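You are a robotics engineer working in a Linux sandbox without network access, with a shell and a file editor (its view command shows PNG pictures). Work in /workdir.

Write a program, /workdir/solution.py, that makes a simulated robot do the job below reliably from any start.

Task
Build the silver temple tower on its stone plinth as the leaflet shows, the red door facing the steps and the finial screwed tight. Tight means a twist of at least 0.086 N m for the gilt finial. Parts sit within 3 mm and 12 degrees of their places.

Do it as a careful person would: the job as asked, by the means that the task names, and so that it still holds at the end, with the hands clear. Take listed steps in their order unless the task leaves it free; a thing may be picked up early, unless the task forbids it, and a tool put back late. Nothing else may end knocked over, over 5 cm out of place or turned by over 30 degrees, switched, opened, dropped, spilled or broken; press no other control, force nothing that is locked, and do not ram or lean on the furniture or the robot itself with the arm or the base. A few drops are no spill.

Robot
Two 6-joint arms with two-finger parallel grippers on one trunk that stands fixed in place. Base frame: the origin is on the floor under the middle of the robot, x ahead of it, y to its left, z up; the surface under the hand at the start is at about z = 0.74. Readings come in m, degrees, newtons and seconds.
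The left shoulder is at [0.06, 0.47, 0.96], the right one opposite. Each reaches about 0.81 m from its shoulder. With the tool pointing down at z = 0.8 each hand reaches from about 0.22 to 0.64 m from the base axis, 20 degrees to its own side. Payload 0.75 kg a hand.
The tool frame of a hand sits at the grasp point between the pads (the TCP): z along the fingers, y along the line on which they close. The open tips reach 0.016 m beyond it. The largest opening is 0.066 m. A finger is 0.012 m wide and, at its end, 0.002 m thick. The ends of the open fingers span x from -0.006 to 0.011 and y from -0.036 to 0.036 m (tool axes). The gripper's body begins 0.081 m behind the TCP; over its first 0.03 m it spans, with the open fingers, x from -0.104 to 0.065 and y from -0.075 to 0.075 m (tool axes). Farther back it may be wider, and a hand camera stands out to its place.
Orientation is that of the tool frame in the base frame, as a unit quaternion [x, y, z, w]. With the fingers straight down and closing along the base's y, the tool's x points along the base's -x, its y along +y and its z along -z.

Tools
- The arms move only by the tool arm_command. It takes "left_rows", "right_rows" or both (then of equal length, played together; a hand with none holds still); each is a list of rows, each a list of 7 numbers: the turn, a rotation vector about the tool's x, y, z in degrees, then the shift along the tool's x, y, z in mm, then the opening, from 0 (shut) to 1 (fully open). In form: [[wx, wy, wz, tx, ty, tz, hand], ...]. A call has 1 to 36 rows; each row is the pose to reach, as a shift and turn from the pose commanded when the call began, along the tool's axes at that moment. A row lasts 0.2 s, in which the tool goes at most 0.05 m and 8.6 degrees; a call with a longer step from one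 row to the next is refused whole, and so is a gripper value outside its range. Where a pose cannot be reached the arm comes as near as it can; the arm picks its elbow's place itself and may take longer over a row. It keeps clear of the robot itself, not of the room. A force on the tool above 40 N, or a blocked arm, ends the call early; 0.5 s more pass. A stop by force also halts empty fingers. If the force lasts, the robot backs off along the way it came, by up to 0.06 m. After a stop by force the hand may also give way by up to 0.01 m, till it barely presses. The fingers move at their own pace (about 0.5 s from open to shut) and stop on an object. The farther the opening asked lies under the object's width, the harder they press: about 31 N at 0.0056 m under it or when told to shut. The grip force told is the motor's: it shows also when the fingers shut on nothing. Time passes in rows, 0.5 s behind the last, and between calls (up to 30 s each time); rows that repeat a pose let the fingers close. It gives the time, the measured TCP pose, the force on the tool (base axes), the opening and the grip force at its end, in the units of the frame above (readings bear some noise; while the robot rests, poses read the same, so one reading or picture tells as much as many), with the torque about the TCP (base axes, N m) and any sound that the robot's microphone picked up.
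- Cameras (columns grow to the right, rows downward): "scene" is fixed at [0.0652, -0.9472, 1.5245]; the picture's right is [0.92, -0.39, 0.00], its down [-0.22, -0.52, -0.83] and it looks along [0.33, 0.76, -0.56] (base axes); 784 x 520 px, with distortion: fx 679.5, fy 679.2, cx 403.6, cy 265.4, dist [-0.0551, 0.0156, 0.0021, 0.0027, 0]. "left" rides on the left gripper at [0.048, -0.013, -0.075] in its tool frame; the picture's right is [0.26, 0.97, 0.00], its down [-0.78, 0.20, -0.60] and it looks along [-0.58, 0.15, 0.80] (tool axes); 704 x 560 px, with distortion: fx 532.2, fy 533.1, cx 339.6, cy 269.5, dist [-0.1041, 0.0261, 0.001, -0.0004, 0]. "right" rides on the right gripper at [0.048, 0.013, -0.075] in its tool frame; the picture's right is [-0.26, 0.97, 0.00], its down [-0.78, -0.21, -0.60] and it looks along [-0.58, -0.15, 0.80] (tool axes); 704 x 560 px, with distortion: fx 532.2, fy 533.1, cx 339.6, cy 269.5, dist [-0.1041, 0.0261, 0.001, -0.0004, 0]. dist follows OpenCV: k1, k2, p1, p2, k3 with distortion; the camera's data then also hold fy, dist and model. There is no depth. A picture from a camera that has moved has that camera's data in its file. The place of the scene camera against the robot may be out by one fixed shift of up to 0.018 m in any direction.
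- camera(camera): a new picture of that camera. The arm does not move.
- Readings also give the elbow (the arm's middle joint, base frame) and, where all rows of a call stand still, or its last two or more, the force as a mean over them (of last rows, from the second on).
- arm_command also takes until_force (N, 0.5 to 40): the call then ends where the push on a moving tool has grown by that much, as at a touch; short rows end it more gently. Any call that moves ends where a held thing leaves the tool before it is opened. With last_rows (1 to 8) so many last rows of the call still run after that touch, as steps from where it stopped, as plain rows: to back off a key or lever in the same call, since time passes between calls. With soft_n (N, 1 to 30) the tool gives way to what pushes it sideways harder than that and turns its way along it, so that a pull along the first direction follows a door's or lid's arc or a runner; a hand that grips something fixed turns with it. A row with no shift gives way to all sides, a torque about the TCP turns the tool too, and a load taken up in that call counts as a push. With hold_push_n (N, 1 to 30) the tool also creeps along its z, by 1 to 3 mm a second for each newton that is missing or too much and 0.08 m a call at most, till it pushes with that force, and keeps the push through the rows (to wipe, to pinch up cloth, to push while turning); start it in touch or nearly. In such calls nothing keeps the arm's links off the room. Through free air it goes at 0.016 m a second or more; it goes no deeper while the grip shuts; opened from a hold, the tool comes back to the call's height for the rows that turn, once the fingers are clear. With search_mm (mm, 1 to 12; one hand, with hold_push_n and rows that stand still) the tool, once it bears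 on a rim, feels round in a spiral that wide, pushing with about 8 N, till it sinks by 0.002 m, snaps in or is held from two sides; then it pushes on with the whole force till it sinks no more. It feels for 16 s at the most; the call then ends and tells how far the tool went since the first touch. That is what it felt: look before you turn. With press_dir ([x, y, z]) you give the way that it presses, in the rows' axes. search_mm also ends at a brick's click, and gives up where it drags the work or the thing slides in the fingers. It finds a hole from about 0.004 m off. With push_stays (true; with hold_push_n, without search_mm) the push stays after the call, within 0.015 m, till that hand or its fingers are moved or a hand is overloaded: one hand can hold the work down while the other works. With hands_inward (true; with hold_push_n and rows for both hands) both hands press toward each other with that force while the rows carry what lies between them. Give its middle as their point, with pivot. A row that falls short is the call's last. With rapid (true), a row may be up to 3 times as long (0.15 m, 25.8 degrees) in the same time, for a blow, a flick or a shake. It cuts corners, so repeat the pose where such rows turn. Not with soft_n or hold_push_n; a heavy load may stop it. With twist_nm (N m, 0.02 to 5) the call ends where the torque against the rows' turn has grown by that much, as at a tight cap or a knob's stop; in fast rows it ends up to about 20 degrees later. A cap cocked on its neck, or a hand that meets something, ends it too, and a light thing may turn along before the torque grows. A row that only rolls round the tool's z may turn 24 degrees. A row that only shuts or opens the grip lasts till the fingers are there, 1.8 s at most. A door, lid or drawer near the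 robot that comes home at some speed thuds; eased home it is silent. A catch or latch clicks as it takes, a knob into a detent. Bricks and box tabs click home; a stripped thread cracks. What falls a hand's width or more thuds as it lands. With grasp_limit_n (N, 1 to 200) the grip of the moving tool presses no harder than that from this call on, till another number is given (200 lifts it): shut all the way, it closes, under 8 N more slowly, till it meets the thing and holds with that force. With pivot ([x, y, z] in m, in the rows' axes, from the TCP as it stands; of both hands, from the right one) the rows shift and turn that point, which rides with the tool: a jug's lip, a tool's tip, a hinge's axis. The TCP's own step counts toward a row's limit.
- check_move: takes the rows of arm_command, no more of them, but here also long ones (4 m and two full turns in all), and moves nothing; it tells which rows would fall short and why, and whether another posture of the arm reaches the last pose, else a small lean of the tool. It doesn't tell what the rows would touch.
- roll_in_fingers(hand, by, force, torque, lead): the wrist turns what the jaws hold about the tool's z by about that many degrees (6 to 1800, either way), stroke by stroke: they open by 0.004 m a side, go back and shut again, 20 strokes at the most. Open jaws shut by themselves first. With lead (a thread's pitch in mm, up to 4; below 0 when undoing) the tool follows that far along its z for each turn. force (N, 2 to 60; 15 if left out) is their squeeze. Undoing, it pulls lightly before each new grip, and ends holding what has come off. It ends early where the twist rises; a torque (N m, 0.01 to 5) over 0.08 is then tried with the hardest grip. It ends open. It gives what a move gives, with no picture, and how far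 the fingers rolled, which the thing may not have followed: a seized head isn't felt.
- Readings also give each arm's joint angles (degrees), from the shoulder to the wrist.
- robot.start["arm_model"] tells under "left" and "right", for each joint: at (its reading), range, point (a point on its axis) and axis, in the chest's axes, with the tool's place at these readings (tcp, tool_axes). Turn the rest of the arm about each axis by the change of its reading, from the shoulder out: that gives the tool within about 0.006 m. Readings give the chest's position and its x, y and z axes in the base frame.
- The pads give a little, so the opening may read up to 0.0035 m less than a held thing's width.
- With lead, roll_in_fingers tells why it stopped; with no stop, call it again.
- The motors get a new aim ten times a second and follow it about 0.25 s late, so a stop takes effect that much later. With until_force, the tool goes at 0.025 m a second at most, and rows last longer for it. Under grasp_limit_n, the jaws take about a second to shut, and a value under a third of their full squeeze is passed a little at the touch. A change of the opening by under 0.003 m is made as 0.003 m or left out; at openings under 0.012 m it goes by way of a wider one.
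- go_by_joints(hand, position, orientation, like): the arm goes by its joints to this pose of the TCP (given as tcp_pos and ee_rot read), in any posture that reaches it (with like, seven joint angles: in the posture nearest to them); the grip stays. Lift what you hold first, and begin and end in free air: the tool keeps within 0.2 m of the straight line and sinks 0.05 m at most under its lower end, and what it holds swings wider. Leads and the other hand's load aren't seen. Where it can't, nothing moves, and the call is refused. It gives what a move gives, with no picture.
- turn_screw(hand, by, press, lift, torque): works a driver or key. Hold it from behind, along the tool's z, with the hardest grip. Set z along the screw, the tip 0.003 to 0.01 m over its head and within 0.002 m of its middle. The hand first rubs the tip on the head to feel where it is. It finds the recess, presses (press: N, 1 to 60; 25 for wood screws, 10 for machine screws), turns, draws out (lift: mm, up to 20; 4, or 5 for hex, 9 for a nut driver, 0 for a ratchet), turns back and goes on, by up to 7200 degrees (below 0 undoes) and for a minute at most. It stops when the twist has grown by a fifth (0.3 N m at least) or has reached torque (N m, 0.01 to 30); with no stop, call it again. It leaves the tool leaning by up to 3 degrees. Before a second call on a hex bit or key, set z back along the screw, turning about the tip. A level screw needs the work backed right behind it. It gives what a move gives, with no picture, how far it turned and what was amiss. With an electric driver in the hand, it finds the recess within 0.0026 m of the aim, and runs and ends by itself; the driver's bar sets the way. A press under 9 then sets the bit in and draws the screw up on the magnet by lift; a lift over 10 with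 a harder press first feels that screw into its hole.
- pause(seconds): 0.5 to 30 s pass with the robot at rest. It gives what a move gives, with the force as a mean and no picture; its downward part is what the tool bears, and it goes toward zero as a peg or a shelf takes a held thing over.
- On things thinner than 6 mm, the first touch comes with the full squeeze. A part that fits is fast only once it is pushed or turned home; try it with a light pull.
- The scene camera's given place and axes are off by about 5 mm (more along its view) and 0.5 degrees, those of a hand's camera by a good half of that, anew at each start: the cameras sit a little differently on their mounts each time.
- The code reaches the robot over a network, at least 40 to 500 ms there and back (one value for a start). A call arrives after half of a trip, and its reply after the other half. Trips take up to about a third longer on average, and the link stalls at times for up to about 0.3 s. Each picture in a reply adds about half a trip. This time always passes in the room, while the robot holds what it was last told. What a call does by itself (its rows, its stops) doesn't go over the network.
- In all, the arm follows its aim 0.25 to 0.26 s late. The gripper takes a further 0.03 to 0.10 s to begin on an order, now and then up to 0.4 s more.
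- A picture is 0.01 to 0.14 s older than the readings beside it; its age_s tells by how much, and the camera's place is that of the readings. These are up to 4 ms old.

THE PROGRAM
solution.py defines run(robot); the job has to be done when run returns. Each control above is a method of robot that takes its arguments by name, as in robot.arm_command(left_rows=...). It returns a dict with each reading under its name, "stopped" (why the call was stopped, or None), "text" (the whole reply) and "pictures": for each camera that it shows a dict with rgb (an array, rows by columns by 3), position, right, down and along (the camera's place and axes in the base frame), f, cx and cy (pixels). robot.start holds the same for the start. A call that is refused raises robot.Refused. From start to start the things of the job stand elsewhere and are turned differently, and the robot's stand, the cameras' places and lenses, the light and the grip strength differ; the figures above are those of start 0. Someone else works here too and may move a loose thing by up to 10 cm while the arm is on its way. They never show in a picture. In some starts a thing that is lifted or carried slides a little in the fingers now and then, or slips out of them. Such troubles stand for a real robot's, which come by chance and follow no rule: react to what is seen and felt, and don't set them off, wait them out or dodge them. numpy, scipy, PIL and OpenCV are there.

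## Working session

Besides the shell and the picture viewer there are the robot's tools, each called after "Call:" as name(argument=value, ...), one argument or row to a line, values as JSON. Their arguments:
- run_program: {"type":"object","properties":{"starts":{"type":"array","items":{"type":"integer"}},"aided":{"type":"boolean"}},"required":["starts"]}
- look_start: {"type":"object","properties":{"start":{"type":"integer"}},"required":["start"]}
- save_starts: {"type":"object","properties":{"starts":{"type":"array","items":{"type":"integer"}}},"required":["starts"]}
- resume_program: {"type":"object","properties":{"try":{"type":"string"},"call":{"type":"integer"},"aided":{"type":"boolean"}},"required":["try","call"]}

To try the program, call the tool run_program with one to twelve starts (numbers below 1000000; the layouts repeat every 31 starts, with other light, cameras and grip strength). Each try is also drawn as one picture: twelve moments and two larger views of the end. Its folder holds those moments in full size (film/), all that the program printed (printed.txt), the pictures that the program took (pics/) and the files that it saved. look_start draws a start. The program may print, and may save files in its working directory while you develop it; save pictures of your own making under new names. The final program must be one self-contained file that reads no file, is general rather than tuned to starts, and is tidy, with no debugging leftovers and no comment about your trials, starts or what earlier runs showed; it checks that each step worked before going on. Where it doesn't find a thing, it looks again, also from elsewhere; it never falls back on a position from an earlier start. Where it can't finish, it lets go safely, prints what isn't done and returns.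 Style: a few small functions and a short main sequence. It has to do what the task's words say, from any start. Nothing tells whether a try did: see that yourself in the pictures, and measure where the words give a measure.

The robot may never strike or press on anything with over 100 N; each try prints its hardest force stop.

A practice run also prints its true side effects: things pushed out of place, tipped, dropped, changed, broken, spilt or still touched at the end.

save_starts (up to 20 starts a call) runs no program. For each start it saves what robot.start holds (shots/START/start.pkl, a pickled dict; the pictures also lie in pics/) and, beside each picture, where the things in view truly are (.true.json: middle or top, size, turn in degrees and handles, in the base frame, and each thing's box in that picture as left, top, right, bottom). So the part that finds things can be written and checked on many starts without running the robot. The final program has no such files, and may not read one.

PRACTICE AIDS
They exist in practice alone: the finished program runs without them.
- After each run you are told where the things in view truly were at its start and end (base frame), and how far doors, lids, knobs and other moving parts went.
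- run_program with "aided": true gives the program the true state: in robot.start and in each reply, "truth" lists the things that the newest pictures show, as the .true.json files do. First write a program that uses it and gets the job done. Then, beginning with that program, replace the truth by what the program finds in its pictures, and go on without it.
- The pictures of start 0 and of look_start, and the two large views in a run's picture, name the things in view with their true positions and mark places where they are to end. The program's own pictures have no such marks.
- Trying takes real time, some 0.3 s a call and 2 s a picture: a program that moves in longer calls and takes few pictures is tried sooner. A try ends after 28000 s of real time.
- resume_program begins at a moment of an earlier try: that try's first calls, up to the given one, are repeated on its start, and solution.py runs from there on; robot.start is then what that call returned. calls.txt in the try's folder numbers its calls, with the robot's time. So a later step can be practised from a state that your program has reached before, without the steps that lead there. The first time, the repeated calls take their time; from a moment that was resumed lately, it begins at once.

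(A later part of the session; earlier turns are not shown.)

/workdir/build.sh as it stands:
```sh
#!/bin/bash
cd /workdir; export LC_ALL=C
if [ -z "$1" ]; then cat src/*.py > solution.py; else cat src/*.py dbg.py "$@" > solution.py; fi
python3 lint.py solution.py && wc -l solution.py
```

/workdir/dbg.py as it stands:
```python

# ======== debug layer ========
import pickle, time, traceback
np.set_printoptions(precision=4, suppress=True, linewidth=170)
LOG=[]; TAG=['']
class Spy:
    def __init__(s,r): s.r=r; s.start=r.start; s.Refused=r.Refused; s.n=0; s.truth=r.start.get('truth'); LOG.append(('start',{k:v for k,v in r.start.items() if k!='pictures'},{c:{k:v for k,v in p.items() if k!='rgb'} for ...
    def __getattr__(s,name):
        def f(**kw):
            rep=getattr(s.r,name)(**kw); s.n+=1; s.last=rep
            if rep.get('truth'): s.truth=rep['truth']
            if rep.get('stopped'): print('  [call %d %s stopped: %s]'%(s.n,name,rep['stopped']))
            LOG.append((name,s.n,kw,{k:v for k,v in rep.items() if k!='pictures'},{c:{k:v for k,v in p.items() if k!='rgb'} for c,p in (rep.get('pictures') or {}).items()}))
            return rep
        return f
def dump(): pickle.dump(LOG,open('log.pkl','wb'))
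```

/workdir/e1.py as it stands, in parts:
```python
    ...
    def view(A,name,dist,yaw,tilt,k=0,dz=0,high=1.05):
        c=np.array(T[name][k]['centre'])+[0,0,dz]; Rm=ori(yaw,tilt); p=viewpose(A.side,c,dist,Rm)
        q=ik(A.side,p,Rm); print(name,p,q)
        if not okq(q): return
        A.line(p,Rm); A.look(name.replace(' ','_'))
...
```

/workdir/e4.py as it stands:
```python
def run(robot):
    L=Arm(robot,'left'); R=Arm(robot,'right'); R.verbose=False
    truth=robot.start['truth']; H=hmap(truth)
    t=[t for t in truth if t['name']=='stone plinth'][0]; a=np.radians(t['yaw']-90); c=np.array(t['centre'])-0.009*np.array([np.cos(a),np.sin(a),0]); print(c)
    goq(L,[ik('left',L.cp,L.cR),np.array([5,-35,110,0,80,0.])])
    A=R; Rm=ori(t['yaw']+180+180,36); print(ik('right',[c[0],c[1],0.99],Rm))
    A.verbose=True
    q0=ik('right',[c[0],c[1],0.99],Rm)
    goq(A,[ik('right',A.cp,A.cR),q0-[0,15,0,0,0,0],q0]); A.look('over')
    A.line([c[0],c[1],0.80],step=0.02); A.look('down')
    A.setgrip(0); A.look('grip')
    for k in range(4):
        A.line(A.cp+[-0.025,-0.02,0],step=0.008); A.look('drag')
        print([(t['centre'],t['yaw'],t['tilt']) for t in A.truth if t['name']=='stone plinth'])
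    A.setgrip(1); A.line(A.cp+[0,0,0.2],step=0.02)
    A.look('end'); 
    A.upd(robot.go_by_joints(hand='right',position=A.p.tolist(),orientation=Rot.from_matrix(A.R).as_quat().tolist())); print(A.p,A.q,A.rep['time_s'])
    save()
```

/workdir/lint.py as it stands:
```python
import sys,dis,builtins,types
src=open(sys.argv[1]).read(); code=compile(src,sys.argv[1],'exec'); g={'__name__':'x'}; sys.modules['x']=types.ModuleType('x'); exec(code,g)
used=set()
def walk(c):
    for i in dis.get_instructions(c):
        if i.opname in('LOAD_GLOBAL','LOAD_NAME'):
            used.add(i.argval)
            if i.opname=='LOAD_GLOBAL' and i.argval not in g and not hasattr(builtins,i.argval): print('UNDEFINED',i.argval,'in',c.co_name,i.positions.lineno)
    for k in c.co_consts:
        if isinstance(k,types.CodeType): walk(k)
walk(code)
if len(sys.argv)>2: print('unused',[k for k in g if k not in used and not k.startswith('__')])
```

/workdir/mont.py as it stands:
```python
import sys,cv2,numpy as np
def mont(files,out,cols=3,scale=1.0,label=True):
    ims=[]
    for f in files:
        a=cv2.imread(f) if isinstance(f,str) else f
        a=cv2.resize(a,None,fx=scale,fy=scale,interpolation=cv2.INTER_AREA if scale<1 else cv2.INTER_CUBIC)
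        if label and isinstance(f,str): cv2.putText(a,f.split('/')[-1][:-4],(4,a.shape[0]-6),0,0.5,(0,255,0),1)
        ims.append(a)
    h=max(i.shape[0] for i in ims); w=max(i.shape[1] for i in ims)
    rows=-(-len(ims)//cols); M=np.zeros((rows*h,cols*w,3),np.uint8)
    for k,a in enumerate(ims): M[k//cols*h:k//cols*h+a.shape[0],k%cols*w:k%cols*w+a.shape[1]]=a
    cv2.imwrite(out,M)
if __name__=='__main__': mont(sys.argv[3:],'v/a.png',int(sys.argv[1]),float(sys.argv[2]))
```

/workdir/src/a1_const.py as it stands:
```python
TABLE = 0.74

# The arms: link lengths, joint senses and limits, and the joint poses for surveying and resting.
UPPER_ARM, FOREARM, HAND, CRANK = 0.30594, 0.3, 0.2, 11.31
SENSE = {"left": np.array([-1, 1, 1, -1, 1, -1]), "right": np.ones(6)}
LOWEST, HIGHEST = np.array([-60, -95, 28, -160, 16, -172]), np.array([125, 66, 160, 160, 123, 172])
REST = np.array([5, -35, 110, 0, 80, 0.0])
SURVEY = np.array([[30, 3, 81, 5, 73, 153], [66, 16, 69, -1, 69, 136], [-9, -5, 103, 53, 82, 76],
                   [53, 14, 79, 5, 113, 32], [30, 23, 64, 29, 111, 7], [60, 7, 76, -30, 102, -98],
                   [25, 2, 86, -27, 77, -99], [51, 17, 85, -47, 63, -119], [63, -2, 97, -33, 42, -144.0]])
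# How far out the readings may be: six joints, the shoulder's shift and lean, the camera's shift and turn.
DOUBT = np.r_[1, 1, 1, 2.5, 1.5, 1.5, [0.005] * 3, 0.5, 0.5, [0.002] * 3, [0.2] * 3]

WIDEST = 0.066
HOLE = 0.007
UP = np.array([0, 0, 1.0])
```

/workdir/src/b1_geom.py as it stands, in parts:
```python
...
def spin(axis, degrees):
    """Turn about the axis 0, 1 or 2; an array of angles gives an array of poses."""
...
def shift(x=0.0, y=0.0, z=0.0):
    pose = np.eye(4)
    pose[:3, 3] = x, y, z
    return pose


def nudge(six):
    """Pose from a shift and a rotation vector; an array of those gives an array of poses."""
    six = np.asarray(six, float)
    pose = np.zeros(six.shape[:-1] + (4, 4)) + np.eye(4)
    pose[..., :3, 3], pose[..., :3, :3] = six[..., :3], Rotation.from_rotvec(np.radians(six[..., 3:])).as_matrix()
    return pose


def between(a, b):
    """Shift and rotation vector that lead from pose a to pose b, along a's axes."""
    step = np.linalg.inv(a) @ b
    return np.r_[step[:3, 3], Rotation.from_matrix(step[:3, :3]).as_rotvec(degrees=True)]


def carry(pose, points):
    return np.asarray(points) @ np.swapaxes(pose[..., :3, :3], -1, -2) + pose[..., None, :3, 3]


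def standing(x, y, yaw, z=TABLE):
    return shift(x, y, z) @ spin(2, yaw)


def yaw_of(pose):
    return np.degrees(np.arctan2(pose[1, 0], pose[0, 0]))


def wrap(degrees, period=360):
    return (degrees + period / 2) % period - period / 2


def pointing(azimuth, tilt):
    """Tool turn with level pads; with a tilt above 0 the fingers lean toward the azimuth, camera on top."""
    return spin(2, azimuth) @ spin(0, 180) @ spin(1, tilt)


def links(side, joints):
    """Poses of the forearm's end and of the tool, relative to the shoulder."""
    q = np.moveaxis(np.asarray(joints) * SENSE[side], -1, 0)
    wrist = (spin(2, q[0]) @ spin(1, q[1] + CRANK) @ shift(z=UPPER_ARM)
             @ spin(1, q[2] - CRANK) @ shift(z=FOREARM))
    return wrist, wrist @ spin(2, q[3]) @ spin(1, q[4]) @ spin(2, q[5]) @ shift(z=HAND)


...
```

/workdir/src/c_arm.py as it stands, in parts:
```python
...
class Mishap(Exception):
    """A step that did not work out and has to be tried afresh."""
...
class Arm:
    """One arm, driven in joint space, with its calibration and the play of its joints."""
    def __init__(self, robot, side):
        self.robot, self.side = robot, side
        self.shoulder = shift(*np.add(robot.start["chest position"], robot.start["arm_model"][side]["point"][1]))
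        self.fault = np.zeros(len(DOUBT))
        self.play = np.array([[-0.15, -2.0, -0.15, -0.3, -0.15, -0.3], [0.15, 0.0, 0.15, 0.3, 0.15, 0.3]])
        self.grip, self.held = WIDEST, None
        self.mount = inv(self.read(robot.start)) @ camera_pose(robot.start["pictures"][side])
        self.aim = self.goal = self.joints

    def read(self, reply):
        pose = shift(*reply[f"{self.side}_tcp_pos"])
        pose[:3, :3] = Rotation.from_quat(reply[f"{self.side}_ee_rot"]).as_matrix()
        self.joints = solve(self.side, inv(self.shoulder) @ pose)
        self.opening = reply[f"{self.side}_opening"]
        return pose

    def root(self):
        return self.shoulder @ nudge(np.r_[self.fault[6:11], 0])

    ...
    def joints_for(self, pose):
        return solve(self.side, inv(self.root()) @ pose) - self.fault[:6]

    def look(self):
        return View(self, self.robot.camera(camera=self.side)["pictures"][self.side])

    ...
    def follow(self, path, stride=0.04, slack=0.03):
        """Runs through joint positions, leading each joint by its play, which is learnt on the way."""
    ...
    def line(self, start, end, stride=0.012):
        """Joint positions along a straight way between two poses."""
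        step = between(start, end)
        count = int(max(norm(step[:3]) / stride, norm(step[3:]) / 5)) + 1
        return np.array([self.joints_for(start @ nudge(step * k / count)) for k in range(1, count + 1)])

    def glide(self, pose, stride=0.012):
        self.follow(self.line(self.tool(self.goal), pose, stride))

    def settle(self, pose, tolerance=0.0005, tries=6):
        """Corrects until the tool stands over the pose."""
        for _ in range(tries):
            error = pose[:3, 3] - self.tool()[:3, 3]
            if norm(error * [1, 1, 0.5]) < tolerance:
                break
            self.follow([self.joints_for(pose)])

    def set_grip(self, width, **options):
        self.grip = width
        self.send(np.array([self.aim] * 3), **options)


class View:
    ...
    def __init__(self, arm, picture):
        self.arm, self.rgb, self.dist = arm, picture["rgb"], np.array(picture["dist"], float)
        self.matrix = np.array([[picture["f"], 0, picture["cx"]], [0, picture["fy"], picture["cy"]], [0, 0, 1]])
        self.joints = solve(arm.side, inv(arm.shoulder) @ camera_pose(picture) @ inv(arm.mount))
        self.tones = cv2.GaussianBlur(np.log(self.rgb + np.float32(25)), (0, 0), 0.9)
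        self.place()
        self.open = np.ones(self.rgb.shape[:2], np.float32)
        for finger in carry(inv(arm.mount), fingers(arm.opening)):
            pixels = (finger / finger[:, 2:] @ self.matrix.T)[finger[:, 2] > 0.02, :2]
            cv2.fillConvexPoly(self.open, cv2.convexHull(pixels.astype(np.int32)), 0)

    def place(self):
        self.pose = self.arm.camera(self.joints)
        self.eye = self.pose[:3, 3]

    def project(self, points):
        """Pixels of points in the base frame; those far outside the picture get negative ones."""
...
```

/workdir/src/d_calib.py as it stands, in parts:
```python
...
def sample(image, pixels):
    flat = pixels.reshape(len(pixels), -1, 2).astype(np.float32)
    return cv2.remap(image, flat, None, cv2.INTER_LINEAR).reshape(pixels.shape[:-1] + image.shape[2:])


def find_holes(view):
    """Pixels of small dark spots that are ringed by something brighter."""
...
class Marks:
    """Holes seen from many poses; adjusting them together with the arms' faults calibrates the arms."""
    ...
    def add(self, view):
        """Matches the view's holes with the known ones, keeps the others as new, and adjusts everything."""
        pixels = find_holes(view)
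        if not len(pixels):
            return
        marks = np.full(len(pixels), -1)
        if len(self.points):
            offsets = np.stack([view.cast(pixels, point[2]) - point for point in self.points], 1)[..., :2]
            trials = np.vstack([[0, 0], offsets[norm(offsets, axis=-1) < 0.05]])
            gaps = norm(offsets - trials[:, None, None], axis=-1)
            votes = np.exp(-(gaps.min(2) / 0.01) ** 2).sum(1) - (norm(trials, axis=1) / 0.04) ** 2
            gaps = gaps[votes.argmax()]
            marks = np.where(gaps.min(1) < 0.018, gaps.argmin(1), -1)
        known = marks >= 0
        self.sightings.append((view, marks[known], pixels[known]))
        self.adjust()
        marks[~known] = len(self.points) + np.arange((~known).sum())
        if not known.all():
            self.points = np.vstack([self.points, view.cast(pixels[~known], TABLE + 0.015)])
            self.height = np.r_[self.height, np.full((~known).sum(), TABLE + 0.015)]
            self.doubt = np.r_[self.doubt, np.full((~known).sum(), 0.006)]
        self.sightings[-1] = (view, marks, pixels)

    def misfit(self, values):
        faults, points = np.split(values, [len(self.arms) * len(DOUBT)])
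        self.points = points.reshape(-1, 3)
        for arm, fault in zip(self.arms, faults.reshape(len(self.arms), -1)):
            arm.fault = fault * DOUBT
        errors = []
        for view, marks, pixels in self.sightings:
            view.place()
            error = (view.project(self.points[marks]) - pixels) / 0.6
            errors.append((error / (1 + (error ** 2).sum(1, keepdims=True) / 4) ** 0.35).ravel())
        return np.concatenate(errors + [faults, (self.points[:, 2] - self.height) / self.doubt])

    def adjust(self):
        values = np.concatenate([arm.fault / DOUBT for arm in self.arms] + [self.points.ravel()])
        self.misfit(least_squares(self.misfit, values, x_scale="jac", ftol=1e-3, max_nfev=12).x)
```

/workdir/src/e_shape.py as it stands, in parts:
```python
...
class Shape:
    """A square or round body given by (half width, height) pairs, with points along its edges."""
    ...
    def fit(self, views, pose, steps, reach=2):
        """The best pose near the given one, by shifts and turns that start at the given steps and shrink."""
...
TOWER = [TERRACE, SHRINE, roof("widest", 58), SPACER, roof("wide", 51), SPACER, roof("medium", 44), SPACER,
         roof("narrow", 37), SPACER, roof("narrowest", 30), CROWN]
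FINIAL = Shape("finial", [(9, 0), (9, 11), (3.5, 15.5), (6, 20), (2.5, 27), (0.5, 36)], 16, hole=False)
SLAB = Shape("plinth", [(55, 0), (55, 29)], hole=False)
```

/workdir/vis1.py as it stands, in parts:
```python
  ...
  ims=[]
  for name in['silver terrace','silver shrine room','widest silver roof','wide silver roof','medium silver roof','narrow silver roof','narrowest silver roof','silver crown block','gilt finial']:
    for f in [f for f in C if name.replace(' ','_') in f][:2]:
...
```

View /workdir/v/a.png

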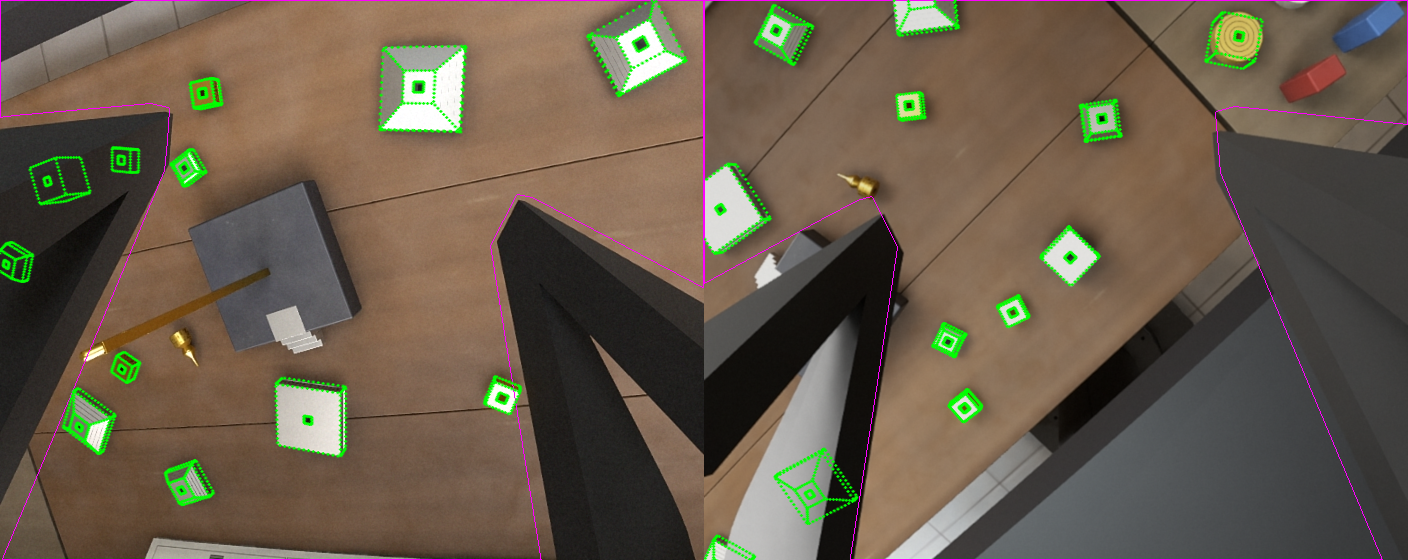

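```bash
cd /workdir && cat > src/b2_hand.py <<'E'

def box_points(low, high, spacing=0.015):
    """Points on the faces of a box."""
    axes = [np.linspace(a, b, int((b - a) / spacing) + 2) for a, b in zip(low, high)]
    points = np.array(list(itertools.product(*axes)))
    return points[((points == low) | (points == high)).any(1)]


def fingers(opening):
    """Points on the two fingers, in the tool frame."""
    back = np.linspace(0, 0.08, 13)
    return np.array([[(0.003 + x * (0.006 + 0.24 * b), side * (opening / 2 + thick * (0.003 + 0.2 * b)), 0.016 - b)
                      for b in back for x in (-1, 0, 1) for thick in (0, 1)] for side in (-1, 1)])


GRIPPER = np.vstack([box_points((-0.03, -0.075, -0.115), (0.035, 0.075, -0.081)),
                     box_points((-0.094, -0.024, -0.127), (-0.03, 0.024, -0.1)),
                     box_points((-0.104, -0.024, -0.135), (-0.1, 0.024, -0.127)),
                     box_points((0.045, -0.022, -0.092), (0.066, 0.022, -0.072)),
                     box_points((-0.035, -0.035, -0.235), (0.035, 0.035, -0.115), 0.025)])
SLEEVE = box_points((-0.035, -0.04, -0.28), (0.035, 0.04, 0), 0.03)

E
cat > src/f_bench.py <<'E'

# ---------------------------------------------------------------- the bench and ways across it

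@dataclass(eq=False)
class Thing:
    shape: Shape
    pose: np.ndarray

    def corners(self):
        half, height = self.shape.half, self.shape.height
        return carry(self.pose, list(itertools.product((-half, half), (-half, half), (0, height))))

    def middle(self):
        return self.corners().mean(0)


class Heights:
    """How high things reach over the table, for keeping the arms clear of them."""

    def __init__(self, bench, without=()):
        x = np.arange(500)[:, None] * CELL
        self.map = np.full((500, 1000), TABLE + 0.065, np.float32)
        around = spin(2, np.arange(0, 360, 30))[:, :3, 0] * 0.055
        self.paint(bench.field[:, None] + around, TABLE)
        self.map = np.maximum(self.map, TABLE + (x - bench.field[:, 0].max() - 0.035) * 1.4).astype(np.float32)
        self.map[x[:, 0] < 0.18] = TABLE + 0.095
        solids = [thing.corners() for thing in bench.things if thing not in without]
        if bench.plinth not in without:
            solids += [carry(bench.plinth.pose, box) for box in PLINTH]
        for corners in sorted(solids, key=lambda points: points[:, 2].max()):
            self.paint(corners, corners[:, 2].max())
        self.grown = {}

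    def cells(self, points):
        return np.clip(((points[..., :2] + [0, 1]) / CELL).round().astype(np.int32), 0, [499, 999])

    def paint(self, points, z):
        outline = cv2.convexHull(np.ascontiguousarray(self.cells(points).reshape(-1, 2)[:, ::-1]))
        cv2.fillConvexPoly(self.map, outline, float(z))

    def under(self, points, margin):
        """The greatest height within the margin around each point."""
        if margin not in self.grown:
            size = 2 * round(margin / CELL) + 1
            self.grown[margin] = cv2.dilate(self.map, cv2.getStructuringElement(cv2.MORPH_ELLIPSE, (size, size)))
        return self.grown[margin][tuple(np.moveaxis(self.cells(points), -1, 0))]

    def clear(self, arm, path, opening, roomy=False):
        """Whether the arm can take these joint positions without touching anything."""
        path = np.atleast_2d(path)
        if (path < LOWEST).any() or (path > HIGHEST).any():
            return False
        wrist, tool = (arm.root() @ pose for pose in links(arm.side, path + arm.fault[:6]))
        body = np.concatenate([carry(tool, GRIPPER), carry(wrist, SLEEVE)], 1)
        tips = fingers(opening).reshape(-1, 3)
        tips = carry(tool, np.vstack([tips, arm.held.corners()]) if roomy and arm.held else tips)
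        if (body[..., 2] < self.under(body, 0.022 if roomy else 0.012) + (0.02 if roomy else 0.006)).any():
            return False
        floor = self.under(tips, 0.02 if roomy else 0.002)
        return bool((tips[..., 2] > floor + 0.02 if roomy else (tips[..., 2] > floor + 0.003) | (floor < TABLE + 0.001)).all())

    def way(self, arm, start, end):
        """Joint positions of a clear way, by lifting the arm at both ends as far as is needed."""
        def leg(a, b, roomy):
            return self.clear(arm, np.linspace(a, b, int(abs(b - a).max() / 1.5) + 2)[1:], arm.grip, roomy)

        def exits(joints):
            lifted = [joints + [waist, -lift, bend, 0, 0, 0] for lift, bend, waist in itertools.product(
                (0, 6, 14, 25, 40), (0, 12, -12), (0, 8, -8))]
            return [via for via in lifted if self.clear(arm, via, arm.grip, True) and leg(joints, via, False)][:12]

        pairs = itertools.product(exits(start), exits(end))
        for a, b in sorted(pairs, key=lambda pair: abs(pair[0] - start).sum() + abs(pair[1] - end).sum()):
            if leg(a, b, True):
                return [a, b, end]
        raise Mishap(f"no clear way for the {arm.side} arm")


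class Bench:
    """What is known of the arms and of the job's things."""

    def __init__(self, robot):
        self.arms = [Arm(robot, side) for side in ("left", "right")]
        self.marks = Marks(self.arms)
        self.things, self.plinth, self.field = [], None, None

    def travel(self, arm, joints):
        """Moves one arm to a joint position, after sending the other one to rest."""
        for mover in sorted(self.arms, key=lambda each: each is arm):
            goal = joints if mover is arm else REST
            if abs(goal - mover.goal).max() > 0.1:
                mover.follow(Heights(self).way(mover, mover.goal, goal))

E
cat >> src/e_shape.py <<'E'
ROD = Shape("rod", [(3, 150), (3, 208)], hole=False)
STUD = Shape("stud", [(2.5, 208), (2.5, 221), (1.5, 222)], 16, hole=False)
PLINTH = [box_points((-0.055, -0.055, 0), (0.055, 0.055, 0.03), 1), box_points((-0.015, -0.075, 0), (0.015, 0, 0.03), 1),
          box_points((-0.005, -0.005, 0), (0.005, 0.005, 0.222), 1)]

E
echo "CELL = 0.002" >> src/a1_const.py
python3 - <<'E'
s=open('/workdir/src/c_arm.py').read()
s=s.replace("carry(inv(arm.mount), fingers","carry(inv(arm.mount @ nudge(arm.fault[11:])), fingers")
s=s.replace("[[-0.15, -2.0, -0.15, -0.3, -0.15, -0.3], [0.15, 0.0, 0.15, 0.3, 0.15, 0.3]]","[[-0.15, -1.1, -0.4, -0.3, -0.25, -0.3], [0.15, 0.75, 0.15, 0.3, 0.25, 0.3]]")
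open('/workdir/src/c_arm.py','w').write(s)
s=open('/workdir/src/d_calib.py').read()
s=s.replace('''        pixels = find_holes(view)
        if not''','''        view.place()
        pixels = find_holes(view)
        if not''')
open('/workdir/src/d_calib.py','w').write(s)
E
cat > exp.py <<'E'
def tsetup(robot):
    """survey + identification from truth"""
    B=Bench(robot); arms=B.arms; M=B.marks; T={}
    def note():
        for t in robot.truth: T[t['name'],tuple(t['centre'])]=t
    note()
    for a in arms: a.glide(shift(z=max(0,1.09-a.tool()[2,3])+.001)@a.tool(),0.03)
    for a in arms: a.follow([REST])
    for a in arms:
        for q in SURVEY: a.follow([q]); M.add(a.look()); note()
        a.follow([REST])
    views=[s[0] for s in M.sightings]; kinds={k.name:k for k in TOWER}; found=[]
    for t in T.values():
        n=t['name'].replace('silver ','').replace('gilt ','')
        if n in kinds:
            m=norm(M.points[:,:2]-t['centre'][:2],axis=1).argmin(); M.height[m]=TABLE+kinds[n].height; M.doubt[m]=.0007; found.append((kinds[n],m,t))
    M.adjust(); off=np.mean([M.points[m,:2]-t['centre'][:2] for k,m,t in found],0); print('gauge',off,[a.fault.round(3) for a in arms])
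    for k,m,t in found: B.things.append(Thing(k,k.fit(views,standing(*M.points[m,:2],t['yaw']),[.001,.001,0,0,0,2],1)[0]))
    for t in T.values():
        if t['name']=='stone plinth':
            B.plinth=Thing(SLAB,SLAB.fit(views,standing(*(t['centre'][:2]+off),t['yaw'])@shift(y=.009),[.001,.001,0,0,0,1],2)[0]); print('plinth',B.plinth.pose[:3,3],yaw_of(B.plinth.pose),t['yaw'])
        if t['name']=='gilt finial':
            B.things.append(Thing(FINIAL,FINIAL.fit(views,standing(*(t['centre'][:2]+off),t['yaw'],TABLE+.009)@spin(1,90)@shift(z=-.018),[0,.001,.001,3,0,0],2)[0]))
    B.field=np.array([t.middle() for t in B.things+[B.plinth]]); B.off=off
    return B
def tru(robot,*names):
    return [(t['name'][-12:],t['centre'],t['yaw'],t['tilt']) for t in robot.truth if any(n in t['name'] for n in names)]
def grasp_pose(pose,az,tilt,gap=0.0015):
    R=pointing(az,tilt); tip=carry(R,[[-.003,0,.016],[.009,0,.016]]); low=tip[:,2].min(); w=np.clip(tilt/40,-1,1)*.35+.5
    c=tip[0]*w+tip[1]*(1-w)
    return shift(pose[0,3]-c[0],pose[1,3]-c[1],TABLE+gap-low)@R
def tpick(B,a,th,az,tilt,gap=.0015):
    G=grasp_pose(th.pose,az,tilt,gap); a.set_grip(WIDEST); B.travel(a,a.joints_for(shift(z=.05)@G))
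    v=a.look(); old=th.pose; th.pose,s=th.shape.fit([v],th.pose,[.002,.002,0,0,0,2],2); print('refit',between(old,th.pose),s)
    G=grasp_pose(th.pose,az+wrap(yaw_of(th.pose)-az,90),tilt,gap); a.set_grip(min(WIDEST,2*th.shape.half+.014))
    a.glide(shift(z=.015)@G); a.settle(shift(z=.015)@G,.001); a.glide(G); a.settle(G,.001); print('grasp err',between(G,a.tool()))
    a.set_grip(0); print('opening',a.opening,'after close',between(G,a.tool()))
    P=inv(a.tool())@th.pose; P=shift(P[0,3],0,P[2,3])@spin(1,-tilt)@spin(0,180)
    a.held=Thing(th.shape,P); B.things.remove(th); a.glide(shift(z=.05)@G)
def held_fit(a,v,steps=(.001,.0005,0,0,0,0)):
    T=a.tool(v.joints); P,s=a.held.shape.fit([v],T@a.held.pose,steps,2); print('held',between(T@a.held.pose,P),'%.0f'%s); a.held.pose=inv(T)@P
def options(B,th,tilts):
    H=Heights(B,[th]); Hr=Heights(B,[th,B.plinth]); out=[]
    for a in B.arms:
        for k in range(4):
            for tilt in tilts:
                az=yaw_of(th.pose)+90*k; G=grasp_pose(th.pose,az,tilt)
                if H.clear(a,a.line(shift(z=.05)@G,G),min(WIDEST,2*th.shape.half+.014)):
                    for j in range(4):
                        az2=yaw_of(B.plinth.pose)+90*j; G=grasp_pose(B.plinth.pose,az2,tilt)
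                        if Hr.clear(a,a.line(shift(z=.25)@G,shift(z=.03)@G),.06): out.append((a,az,tilt,az2))
    return out
E
cat > t2.py <<'E'
def run(robot):
    robot=Spy(robot)
    try:
        B=tsetup(robot); level=.029
        for shape in TOWER[:6]:
            c=[(th,o) for th in B.things if th.shape is shape for o in options(B,th,(34,30,38))]
            print('=====',shape.name,len(c),'call',robot.n)
            if not c: continue
            th,(a,az,tilt,az2)=c[0]; print(a.side,az,tilt,az2)
            tpick(B,a,th,az,tilt); held_fit(a,a.look()); print(tru(robot,shape.name.split()[0]+' ',shape.name)[:1],a.tool()@a.held.pose[:,3])
            base=lambda:standing(*B.plinth.pose[:2,3],az2)
            at=lambda x,y,z: base()@shift(x,y,z)@inv(a.held.pose)
            vs=[]
            for s in(1,-1):
                P=at(-.012-shape.half*.6,s*(.012+shape.half*.9),.24)
                if s==1: B.travel(a,a.joints_for(P))
                else: a.glide(P)
                vs.append(a.look())
            held_fit(a,vs[-1])
            P,s=ROD.fit(vs,B.plinth.pose,[.001,.001,0,0,0,0],4); P2,s2=STUD.fit(vs,P,[.0005,.0005,0,0,0,0],2); print('rod',between(B.plinth.pose,P)[:2],s,between(P,P2)[:2],s2); B.plinth.pose=P
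            a.glide(at(0,0,.235)); a.settle(at(0,0,.235)); a.glide(at(0,0,.227)); a.settle(at(0,0,.227))
            def rel(tag): print(tag,(between(base(),a.tool()@a.held.pose)*[1e3,1e3,1e3,1,1,1]).round(1),(a.aim-a.joints).round(2))
            rel('over'); a.look()
            for z in(.221,.215,.209,.203,.197,.19):
                a.follow([a.joints_for(at(0,0,z))]); rel(z)
            a.look(); print(tru(robot,'plinth'))
            if between(base(),a.tool()@a.held.pose)[2]>.2: print('STUCK'); a.glide(at(0,0,.25)); break
            for z in np.linspace(.19,level-.002,6)[1:]:
                a.glide(at(0,0,z)); rel(round(z,3))
            a.set_grip(min(WIDEST,2*shape.half+.012)); P=at(0,0,.26); a.held=None; a.glide(P)
            B.things.append(Thing(shape,base()@shift(z=level))); level+=shape.height
            a.set_grip(WIDEST); a.look(); print(tru(robot,'plinth'))
    finally: dump()
E
./build.sh exp.py t2.py
```

```text
606 solution.py
```

Call:
run_program(
  starts=[0],
  aided=true,
)

```text
start 0: the program ran to its end; ended at 164 s after 87 calls; force stops 0; side effects: tw terrace is still touched; picture: runs/011_start0/film.png
truly, at the start (base frame, m): stone plinth middle [0.417, 0.02, 0.851], turned 99.0 degrees; silver terrace middle [0.539, 0.017, 0.747], turned -13.0 degrees; silver shrine room middle [0.292, -0.177, 0.755], turned -87.0 degrees; widest silver roof middle [0.3, 0.16, 0.748], turned -104.0 degrees; gilt spacer middle [0.257, -0.011, 0.745], turned -95.0 degrees; wide silver roof middle [0.533, -0.24, 0.748], turned -129.0 degrees; gilt spacer middle [0.534, 0.178, 0.745], turned 150.0 degrees; medium silver roof middle [0.307, 0.303, 0.748], turned -74.0 degrees; gilt spacer middle [0.29, -0.106, 0.745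], turned 72.0 degrees; narrow silver roof middle [0.604, -0.133, 0.748], turned 16.0 degrees; gilt spacer middle [0.479, -0.168, 0.745], turned 140.0 degrees; narrowest silver roof middle [0.355, -0.276, 0.748], turned 144.0 degrees; silver crown block middle [0.311, -0.044, 0.745], turned 19.0 degrees; gilt finial middle [0.467, -0.088, 0.749], turned 21.0 degrees; red polish stick middle [0.259, -0.42, 0.767], turned -100.0 degrees
truly, at the end (base frame, m): stone plinth middle [0.417, 0.02, 0.851], turned 99.0 degrees; silver terrace middle [0.408, 0.022, 0.998], turned 9.0 degrees; silver shrine room middle [0.292, -0.177, 0.755], turned -87.0 degrees; widest silver roof middle [0.3, 0.16, 0.748], turned -104.0 degrees; gilt spacer middle [0.257, -0.011, 0.745], turned -95.0 degrees; wide silver roof middle [0.533, -0.24, 0.748], turned -129.0 degrees; gilt spacer middle [0.534, 0.178, 0.745], turned 150.0 degrees; medium silver roof middle [0.307, 0.303, 0.748], turned -74.0 degrees; gilt spacer middle [0.29, -0.106, 0.745], turned 72.0 degrees; narrow silver roof middle [0.604, -0.133, 0.748], turned 16.0 degrees; gilt spacer middle [0.479, -0.168, 0.745], turned 140.0 degrees; narrowest silver roof middle [0.355, -0.276, 0.748], turned 144.0 degrees; silver crown block middle [0.311, -0.044, 0.745], turned 19.0 degrees; gilt finial middle [0.467, -0.088, 0.749], turned 21.0 degrees; knurled steel nut middle [0.272, 0.55, 0.753], turned -90.0 degrees; leaflet middle [0.775, 0.006, 0.873], turned -92.0 degrees
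gauge [-0.0009  0.0021] [array([ 0.867, -0.081, -0.019, -3.054, -0.111, -1.871, -0.002, -0.001, -0.   ,  0.288,  0.001, -0.001,  0.   ,  0.001,  0.036,  0.089,  0.115]), array([-0.457,  0.016,  0.353,  1.646, -0.028,  2.269,  0.002,  0.001,  0.001,  0.194, -0.013, -0.001, -0.002, -0.004,  0.121,  0.042,  0.096])]
plinth [0.4069 0.0207 0.74  ] 98.625 99.0
===== terrace 2 call 44
right 77.625 38 98.625
refit [-0.0003 -0.      0.      0.      0.     -0.3125] 58.02652032694538
grasp err [-0.0013  0.0001  0.001   0.0966 -0.203   0.0994]
opening 0.057 after close [-0.0002  0.      0.002   0.1795  0.1597 -0.0267]
held [ 0.0024  0.0003  0.      0.     -0.     -0.    ] 39
[('lver terrace', [0.537, 0.017, 0.795], -13.0, 0)] [0.5368 0.0209 0.7881 1.    ]
held [-0.  0.  0.  0.  0.  0.] 37
rod [ 0.0041 -0.0026] -25.275536561847826 [-0.0014  0.0015] -2.8428040317380887
over [ -0.2  -0.4 227.1   0.    0.   -0.1] [ 0.01  0.41 -0.38  0.03  0.02  0.03]
0.221 [ -0.2  -1.1 222.3  -0.1  -0.4  -0.1] [ 0.14  0.54 -0.13 -0.49 -0.05  0.48]
0.215 [  1.   -1.1 222.5   0.2  -1.   -0.5] [ 0.5   0.83  0.35 -0.8  -0.36  0.09]
0.209 [  0.9  -1.  222.6  -0.4  -1.3  -0.3] [ 0.65  1.67  0.48 -0.99 -0.5   0.07]
0.203 [  3.8  -1.3 223.2  -1.   -2.1  -0.4] [ 0.62  2.31  0.88 -1.5  -0.27  0.05]
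0.197 [  4.1  -1.  221.   -1.4  -2.2  -0.3] [ 0.58  2.93  1.04 -1.62 -0.13  0.09]
0.19 [  2.6  -1.1 217.8  -1.3  -2.2  -0.2] [ 0.15  3.44  1.49 -1.75 -0.71 -0.06]
[('stone plinth', [0.417, 0.02, 0.851], 99.0, 0)]
STUCK
```

```bash
cd /workdir && ls runs/011_start0/pics/*.png | tail -7 && python3 mont.py 3 0.75 $(ls runs/011_start0/pics/*.png | tail -6)
```

```text
runs/011_start0/pics/054_right.png
runs/011_start0/pics/063_right.png
runs/011_start0/pics/077_right.png
runs/011_start0/pics/080_right.png
runs/011_start0/pics/082_right.png
runs/011_start0/pics/099_right.png
runs/011_start0/pics/107_right.png
```

View /workdir/v/a.png

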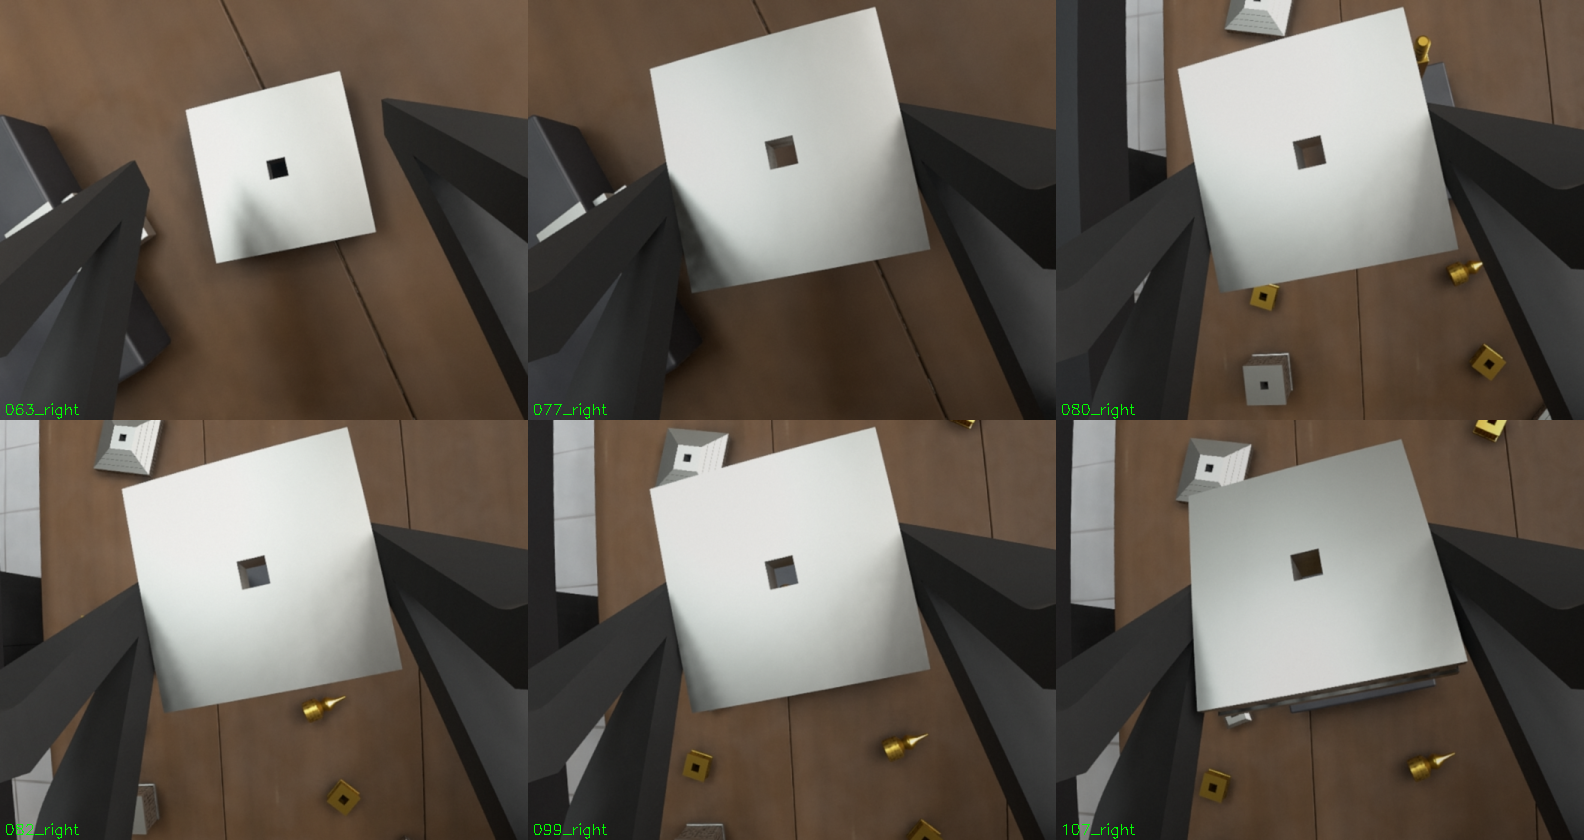

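```bash
cd /workdir && python3 - <<'E'
s=open('/workdir/src/c_arm.py').read()
s=s.replace('''        for finger in carry(inv(arm.mount @ nudge(arm.fault[11:])), fingers(arm.opening)):
            pixels = (finger / finger[:, 2:] @ self.matrix.T)[finger[:, 2] > 0.02, :2]
            cv2.fillConvexPoly(self.open, cv2.convexHull(pixels.astype(np.int32)), 0)
''','''        for finger in carry(arm.tool(self.joints), fingers(arm.opening)):
            self.hide(finger)

    def hide(self, points):
        """Leaves out the part of the picture that a body with these corners covers."""
        points = carry(inv(self.pose), points)
        pixels = (points / points[:, 2:] @ self.matrix.T)[points[:, 2] > 0.02, :2]
        cv2.fillConvexPoly(self.open, cv2.convexHull(pixels.astype(np.int32)), 0)
''')
open('/workdir/src/c_arm.py','w').write(s)
E
cat >> exp.py <<'E'
def sight(B,a,at,v):
    """v: view with held hidden"""
    T=a.tool(v.joints); v.hide(carry(T,a.held.corners())); room=cv2.erode(v.open,np.ones((31,31)),borderValue=0)
    top=carry(B.plinth.pose,[[0,0,z] for z in(.222,.21,.195)]); c=[]
    for r in(.025,.035,.045,.055,.065):
        for d in range(0,360,20):
            xy=spin(2,d)[:2,0]*r; P=at(*xy,.238)
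            if sample(room,v.project(carry(T@inv(P),top)))[:].min()>.9 and (a.joints_for(P)>LOWEST).all(): c.append(xy)
    p=min(itertools.combinations(c,2),key=lambda p:(norm(p[0])+norm(p[1]))/(abs(p[0][0]*p[1][1]-p[0][1]*p[1][0])/norm(p[0])/norm(p[1])+.3)); print('looks',len(c),p)
    vs=[]
    for xy in p:
        P=at(*xy,.238)
        if not vs: B.travel(a,a.joints_for(shift(z=.012)@P))
        a.glide(P); vs.append(a.look())
    held_fit(a,vs[-1])
    for w in vs: w.hide(carry(a.tool(w.joints),a.held.corners()))
    P,s=ROD.fit(vs,B.plinth.pose,[.001,.001,0,0,0,0],3); P2,s2=STUD.fit(vs,P,[.0005,.0005,0,0,0,0],2); print('rod',between(B.plinth.pose,P)[:2],s,between(P,P2)[:2],s2); B.plinth.pose=P
E
python3 - <<'E'
s=open('/workdir/t2.py').read()
i=s.index("            vs=[]"); j=s.index("            a.glide(at(0,0,.235))")
s=s[:i]+"            sight(B,a,at,v)\n"+s[j:]
s=s.replace("held_fit(a,a.look());","v=a.look(); held_fit(a,v);")
s=s.replace('''                a.follow([a.joints_for(at(0,0,z))]); rel(z)
''','''                a.follow([a.joints_for(at(0,0,z))]); rel(z)
                if between(base(),a.tool()@a.held.pose)[2]>z+.004:
                    for r in(.0015,.0025):
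                        a.follow([a.joints_for(at(*spin(2,d)[:2,0]*r,z)) for d in range(0,360,45)]+[a.joints_for(at(0,0,z))]); rel('wiggle')
                        if between(base(),a.tool()@a.held.pose)[2]<z+.003: break
                    else: break
''')
open('/workdir/t2.py','w').write(s)
E
./build.sh exp.py t2.py
```

```text
626 solution.py
```

Call:
run_program(
  starts=[0],
  aided=true,
)

```text
start 0: the program ran to its end; ended at 174 s after 92 calls; force stops 0; side effects: none; picture: runs/012_start0/film.png
truly, at the start (base frame, m): stone plinth middle [0.417, 0.02, 0.851], turned 99.0 degrees; silver terrace middle [0.539, 0.017, 0.747], turned -13.0 degrees; silver shrine room middle [0.292, -0.177, 0.755], turned -87.0 degrees; widest silver roof middle [0.3, 0.16, 0.748], turned -104.0 degrees; gilt spacer middle [0.257, -0.011, 0.745], turned -95.0 degrees; wide silver roof middle [0.533, -0.24, 0.748], turned -129.0 degrees; gilt spacer middle [0.534, 0.178, 0.745], turned 150.0 degrees; medium silver roof middle [0.307, 0.303, 0.748], turned -74.0 degrees; gilt spacer middle [0.29, -0.106, 0.745], turned 72.0 degrees; narrow silver roof middle [0.604, -0.133, 0.748], turned 16.0 degrees; gilt spacer middle [0.479, -0.168, 0.745], turned 140.0 degrees; narrowest silver roof middle [0.355, -0.276, 0.748], turned 144.0 degrees; silver crown block middle [0.311, -0.044, 0.745], turned 19.0 degrees; gilt finial middle [0.467, -0.088, 0.749], turned 21.0 degrees; red polish stick middle [0.259, -0.42, 0.767], turned -100.0 degrees
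truly, at the end (base frame, m): stone plinth middle [0.417, 0.02, 0.851], turned 99.0 degrees; silver terrace middle [0.408, 0.019, 0.775], turned 9.0 degrees; silver shrine room middle [0.292, -0.177, 0.755], turned -87.0 degrees; widest silver roof middle [0.3, 0.16, 0.748], turned -104.0 degrees; gilt spacer middle [0.257, -0.011, 0.745], turned -95.0 degrees; wide silver roof middle [0.533, -0.24, 0.748], turned -129.0 degrees; gilt spacer middle [0.534, 0.178, 0.745], turned 150.0 degrees; medium silver roof middle [0.307, 0.303, 0.748], turned -74.0 degrees; gilt spacer middle [0.29, -0.106, 0.745], turned 72.0 degrees; narrow silver roof middle [0.604, -0.133, 0.748], turned 16.0 degrees; gilt spacer middle [0.479, -0.168, 0.745], turned 140.0 degrees; narrowest silver roof middle [0.355, -0.276, 0.748], turned 144.0 degrees; silver crown block middle [0.311, -0.044, 0.745], turned 19.0 degrees; gilt finial middle [0.467, -0.088, 0.749], turned 21.0 degrees; leaflet middle [0.775, 0.006, 0.873], turned -92.0 degrees; knurled steel nut middle [0.272, 0.605, 0.753], turned -90.0 degrees
gauge [-0.0012  0.0021] [array([ 0.891, -0.08 ,  0.021, -3.074, -0.117, -1.88 , -0.002, -0.001, -0.001,  0.239, -0.011, -0.001, -0.   ,  0.001, -0.004,  0.102,  0.125]), array([-0.431, -0.008,  0.385,  1.627, -0.032,  2.301,  0.002,  0.001,  0.001,  0.21 ,  0.02 , -0.001, -0.002, -0.004,  0.132,  0.062,  0.112])]
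plinth [0.4065 0.0207 0.74  ] 98.40625 99.0
===== terrace 2 call 44
right 77.5625 38 98.40625
refit [-0.0002 -0.0001  0.      0.      0.     -0.25  ] 58.602760887304804
grasp err [ 0.0006 -0.0001 -0.0006  0.1771 -0.0273  0.0574]
opening 0.057 after close [ 0.002   0.0008 -0.0017  0.0162 -0.1593 -0.008 ]
held [ 0.0017  0.0003  0.      0.     -0.      0.    ] 11
[('lver terrace', [0.537, 0.015, 0.785], -12.0, 1)] [0.5359 0.0183 0.7765 1.    ]
looks 11 (array([0.0423, 0.0154]), array([-0.0275,  0.0476]))
held [-0.0001 -0.0004  0.      0.     -0.      0.    ] 7
rod [ 0.0008 -0.0002] 14.421916006922169 [-0.0006  0.0007] 9.517518201522574
over [  0.3   0.3 226.6  -0.1  -0.1   0.1] [-0.06  0.55 -0.53  0.16  0.05  0.03]
0.221 [  0.2   0.2 223.    0.   -0.1   0.1] [ 0.    0.57  0.23  0.09 -0.36 -0.05]
0.215 [ -0.6   0.3 214.6   0.1   0.1  -0.2] [ 0.2   0.69 -0.08  0.25 -0.15 -0.25]
0.209 [  0.5   0.2 210.4  -0.1  -0.2   0.3] [ 0.23  0.71  0.05 -0.01 -0.25  0.16]
0.203 [  0.8  -0.2 202.4  -0.1  -0.1   0.2] [ 0.23  0.5   0.18 -0.17 -0.24  0.39]
0.197 [  0.1  -0.3 197.    0.1   0.1   0. ] [ 0.23  0.39  0.48  0.02 -0.52  0.04]
0.19 [  0.2  -0.3 191.8   0.    0.   -0. ] [ 0.21  0.43  0.73  0.16 -0.75 -0.23]
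[('stone plinth', [0.417, 0.02, 0.851], 99.0, 0)]
0.157 [  0.5  -0.4 156.7  -0.1  -0.   -0.2] [ 0.17  0.39  0.51  0.15 -0.34 -0.26]
0.125 [  0.1  -0.  126.2  -0.1  -0.2  -0.1] [-0.03  0.63  0.3  -0.09 -0.25 -0.04]
0.092 [ 0.2  0.  92.7  0.1  0.1 -0.2] [-0.07  0.59  0.44  0.14 -0.36 -0.5 ]
0.06 [ 0.3  0.2 59.7  0.2  0.1 -0.1] [-0.07  0.52  0.62  0.33 -0.53 -0.75]
0.027 [ 1.  -0.9 30.7 -0.3 -0.2  0.1] [-0.07  0.83 -0.31  0.33 -0.58 -0.49]
[('stone plinth', [0.417, 0.02, 0.851], 99.0, 0)]
===== shrine room 0 call 92
===== widest roof 0 call 92
===== spacer 0 call 92
===== wide roof 0 call 92
===== spacer 0 call 92
```

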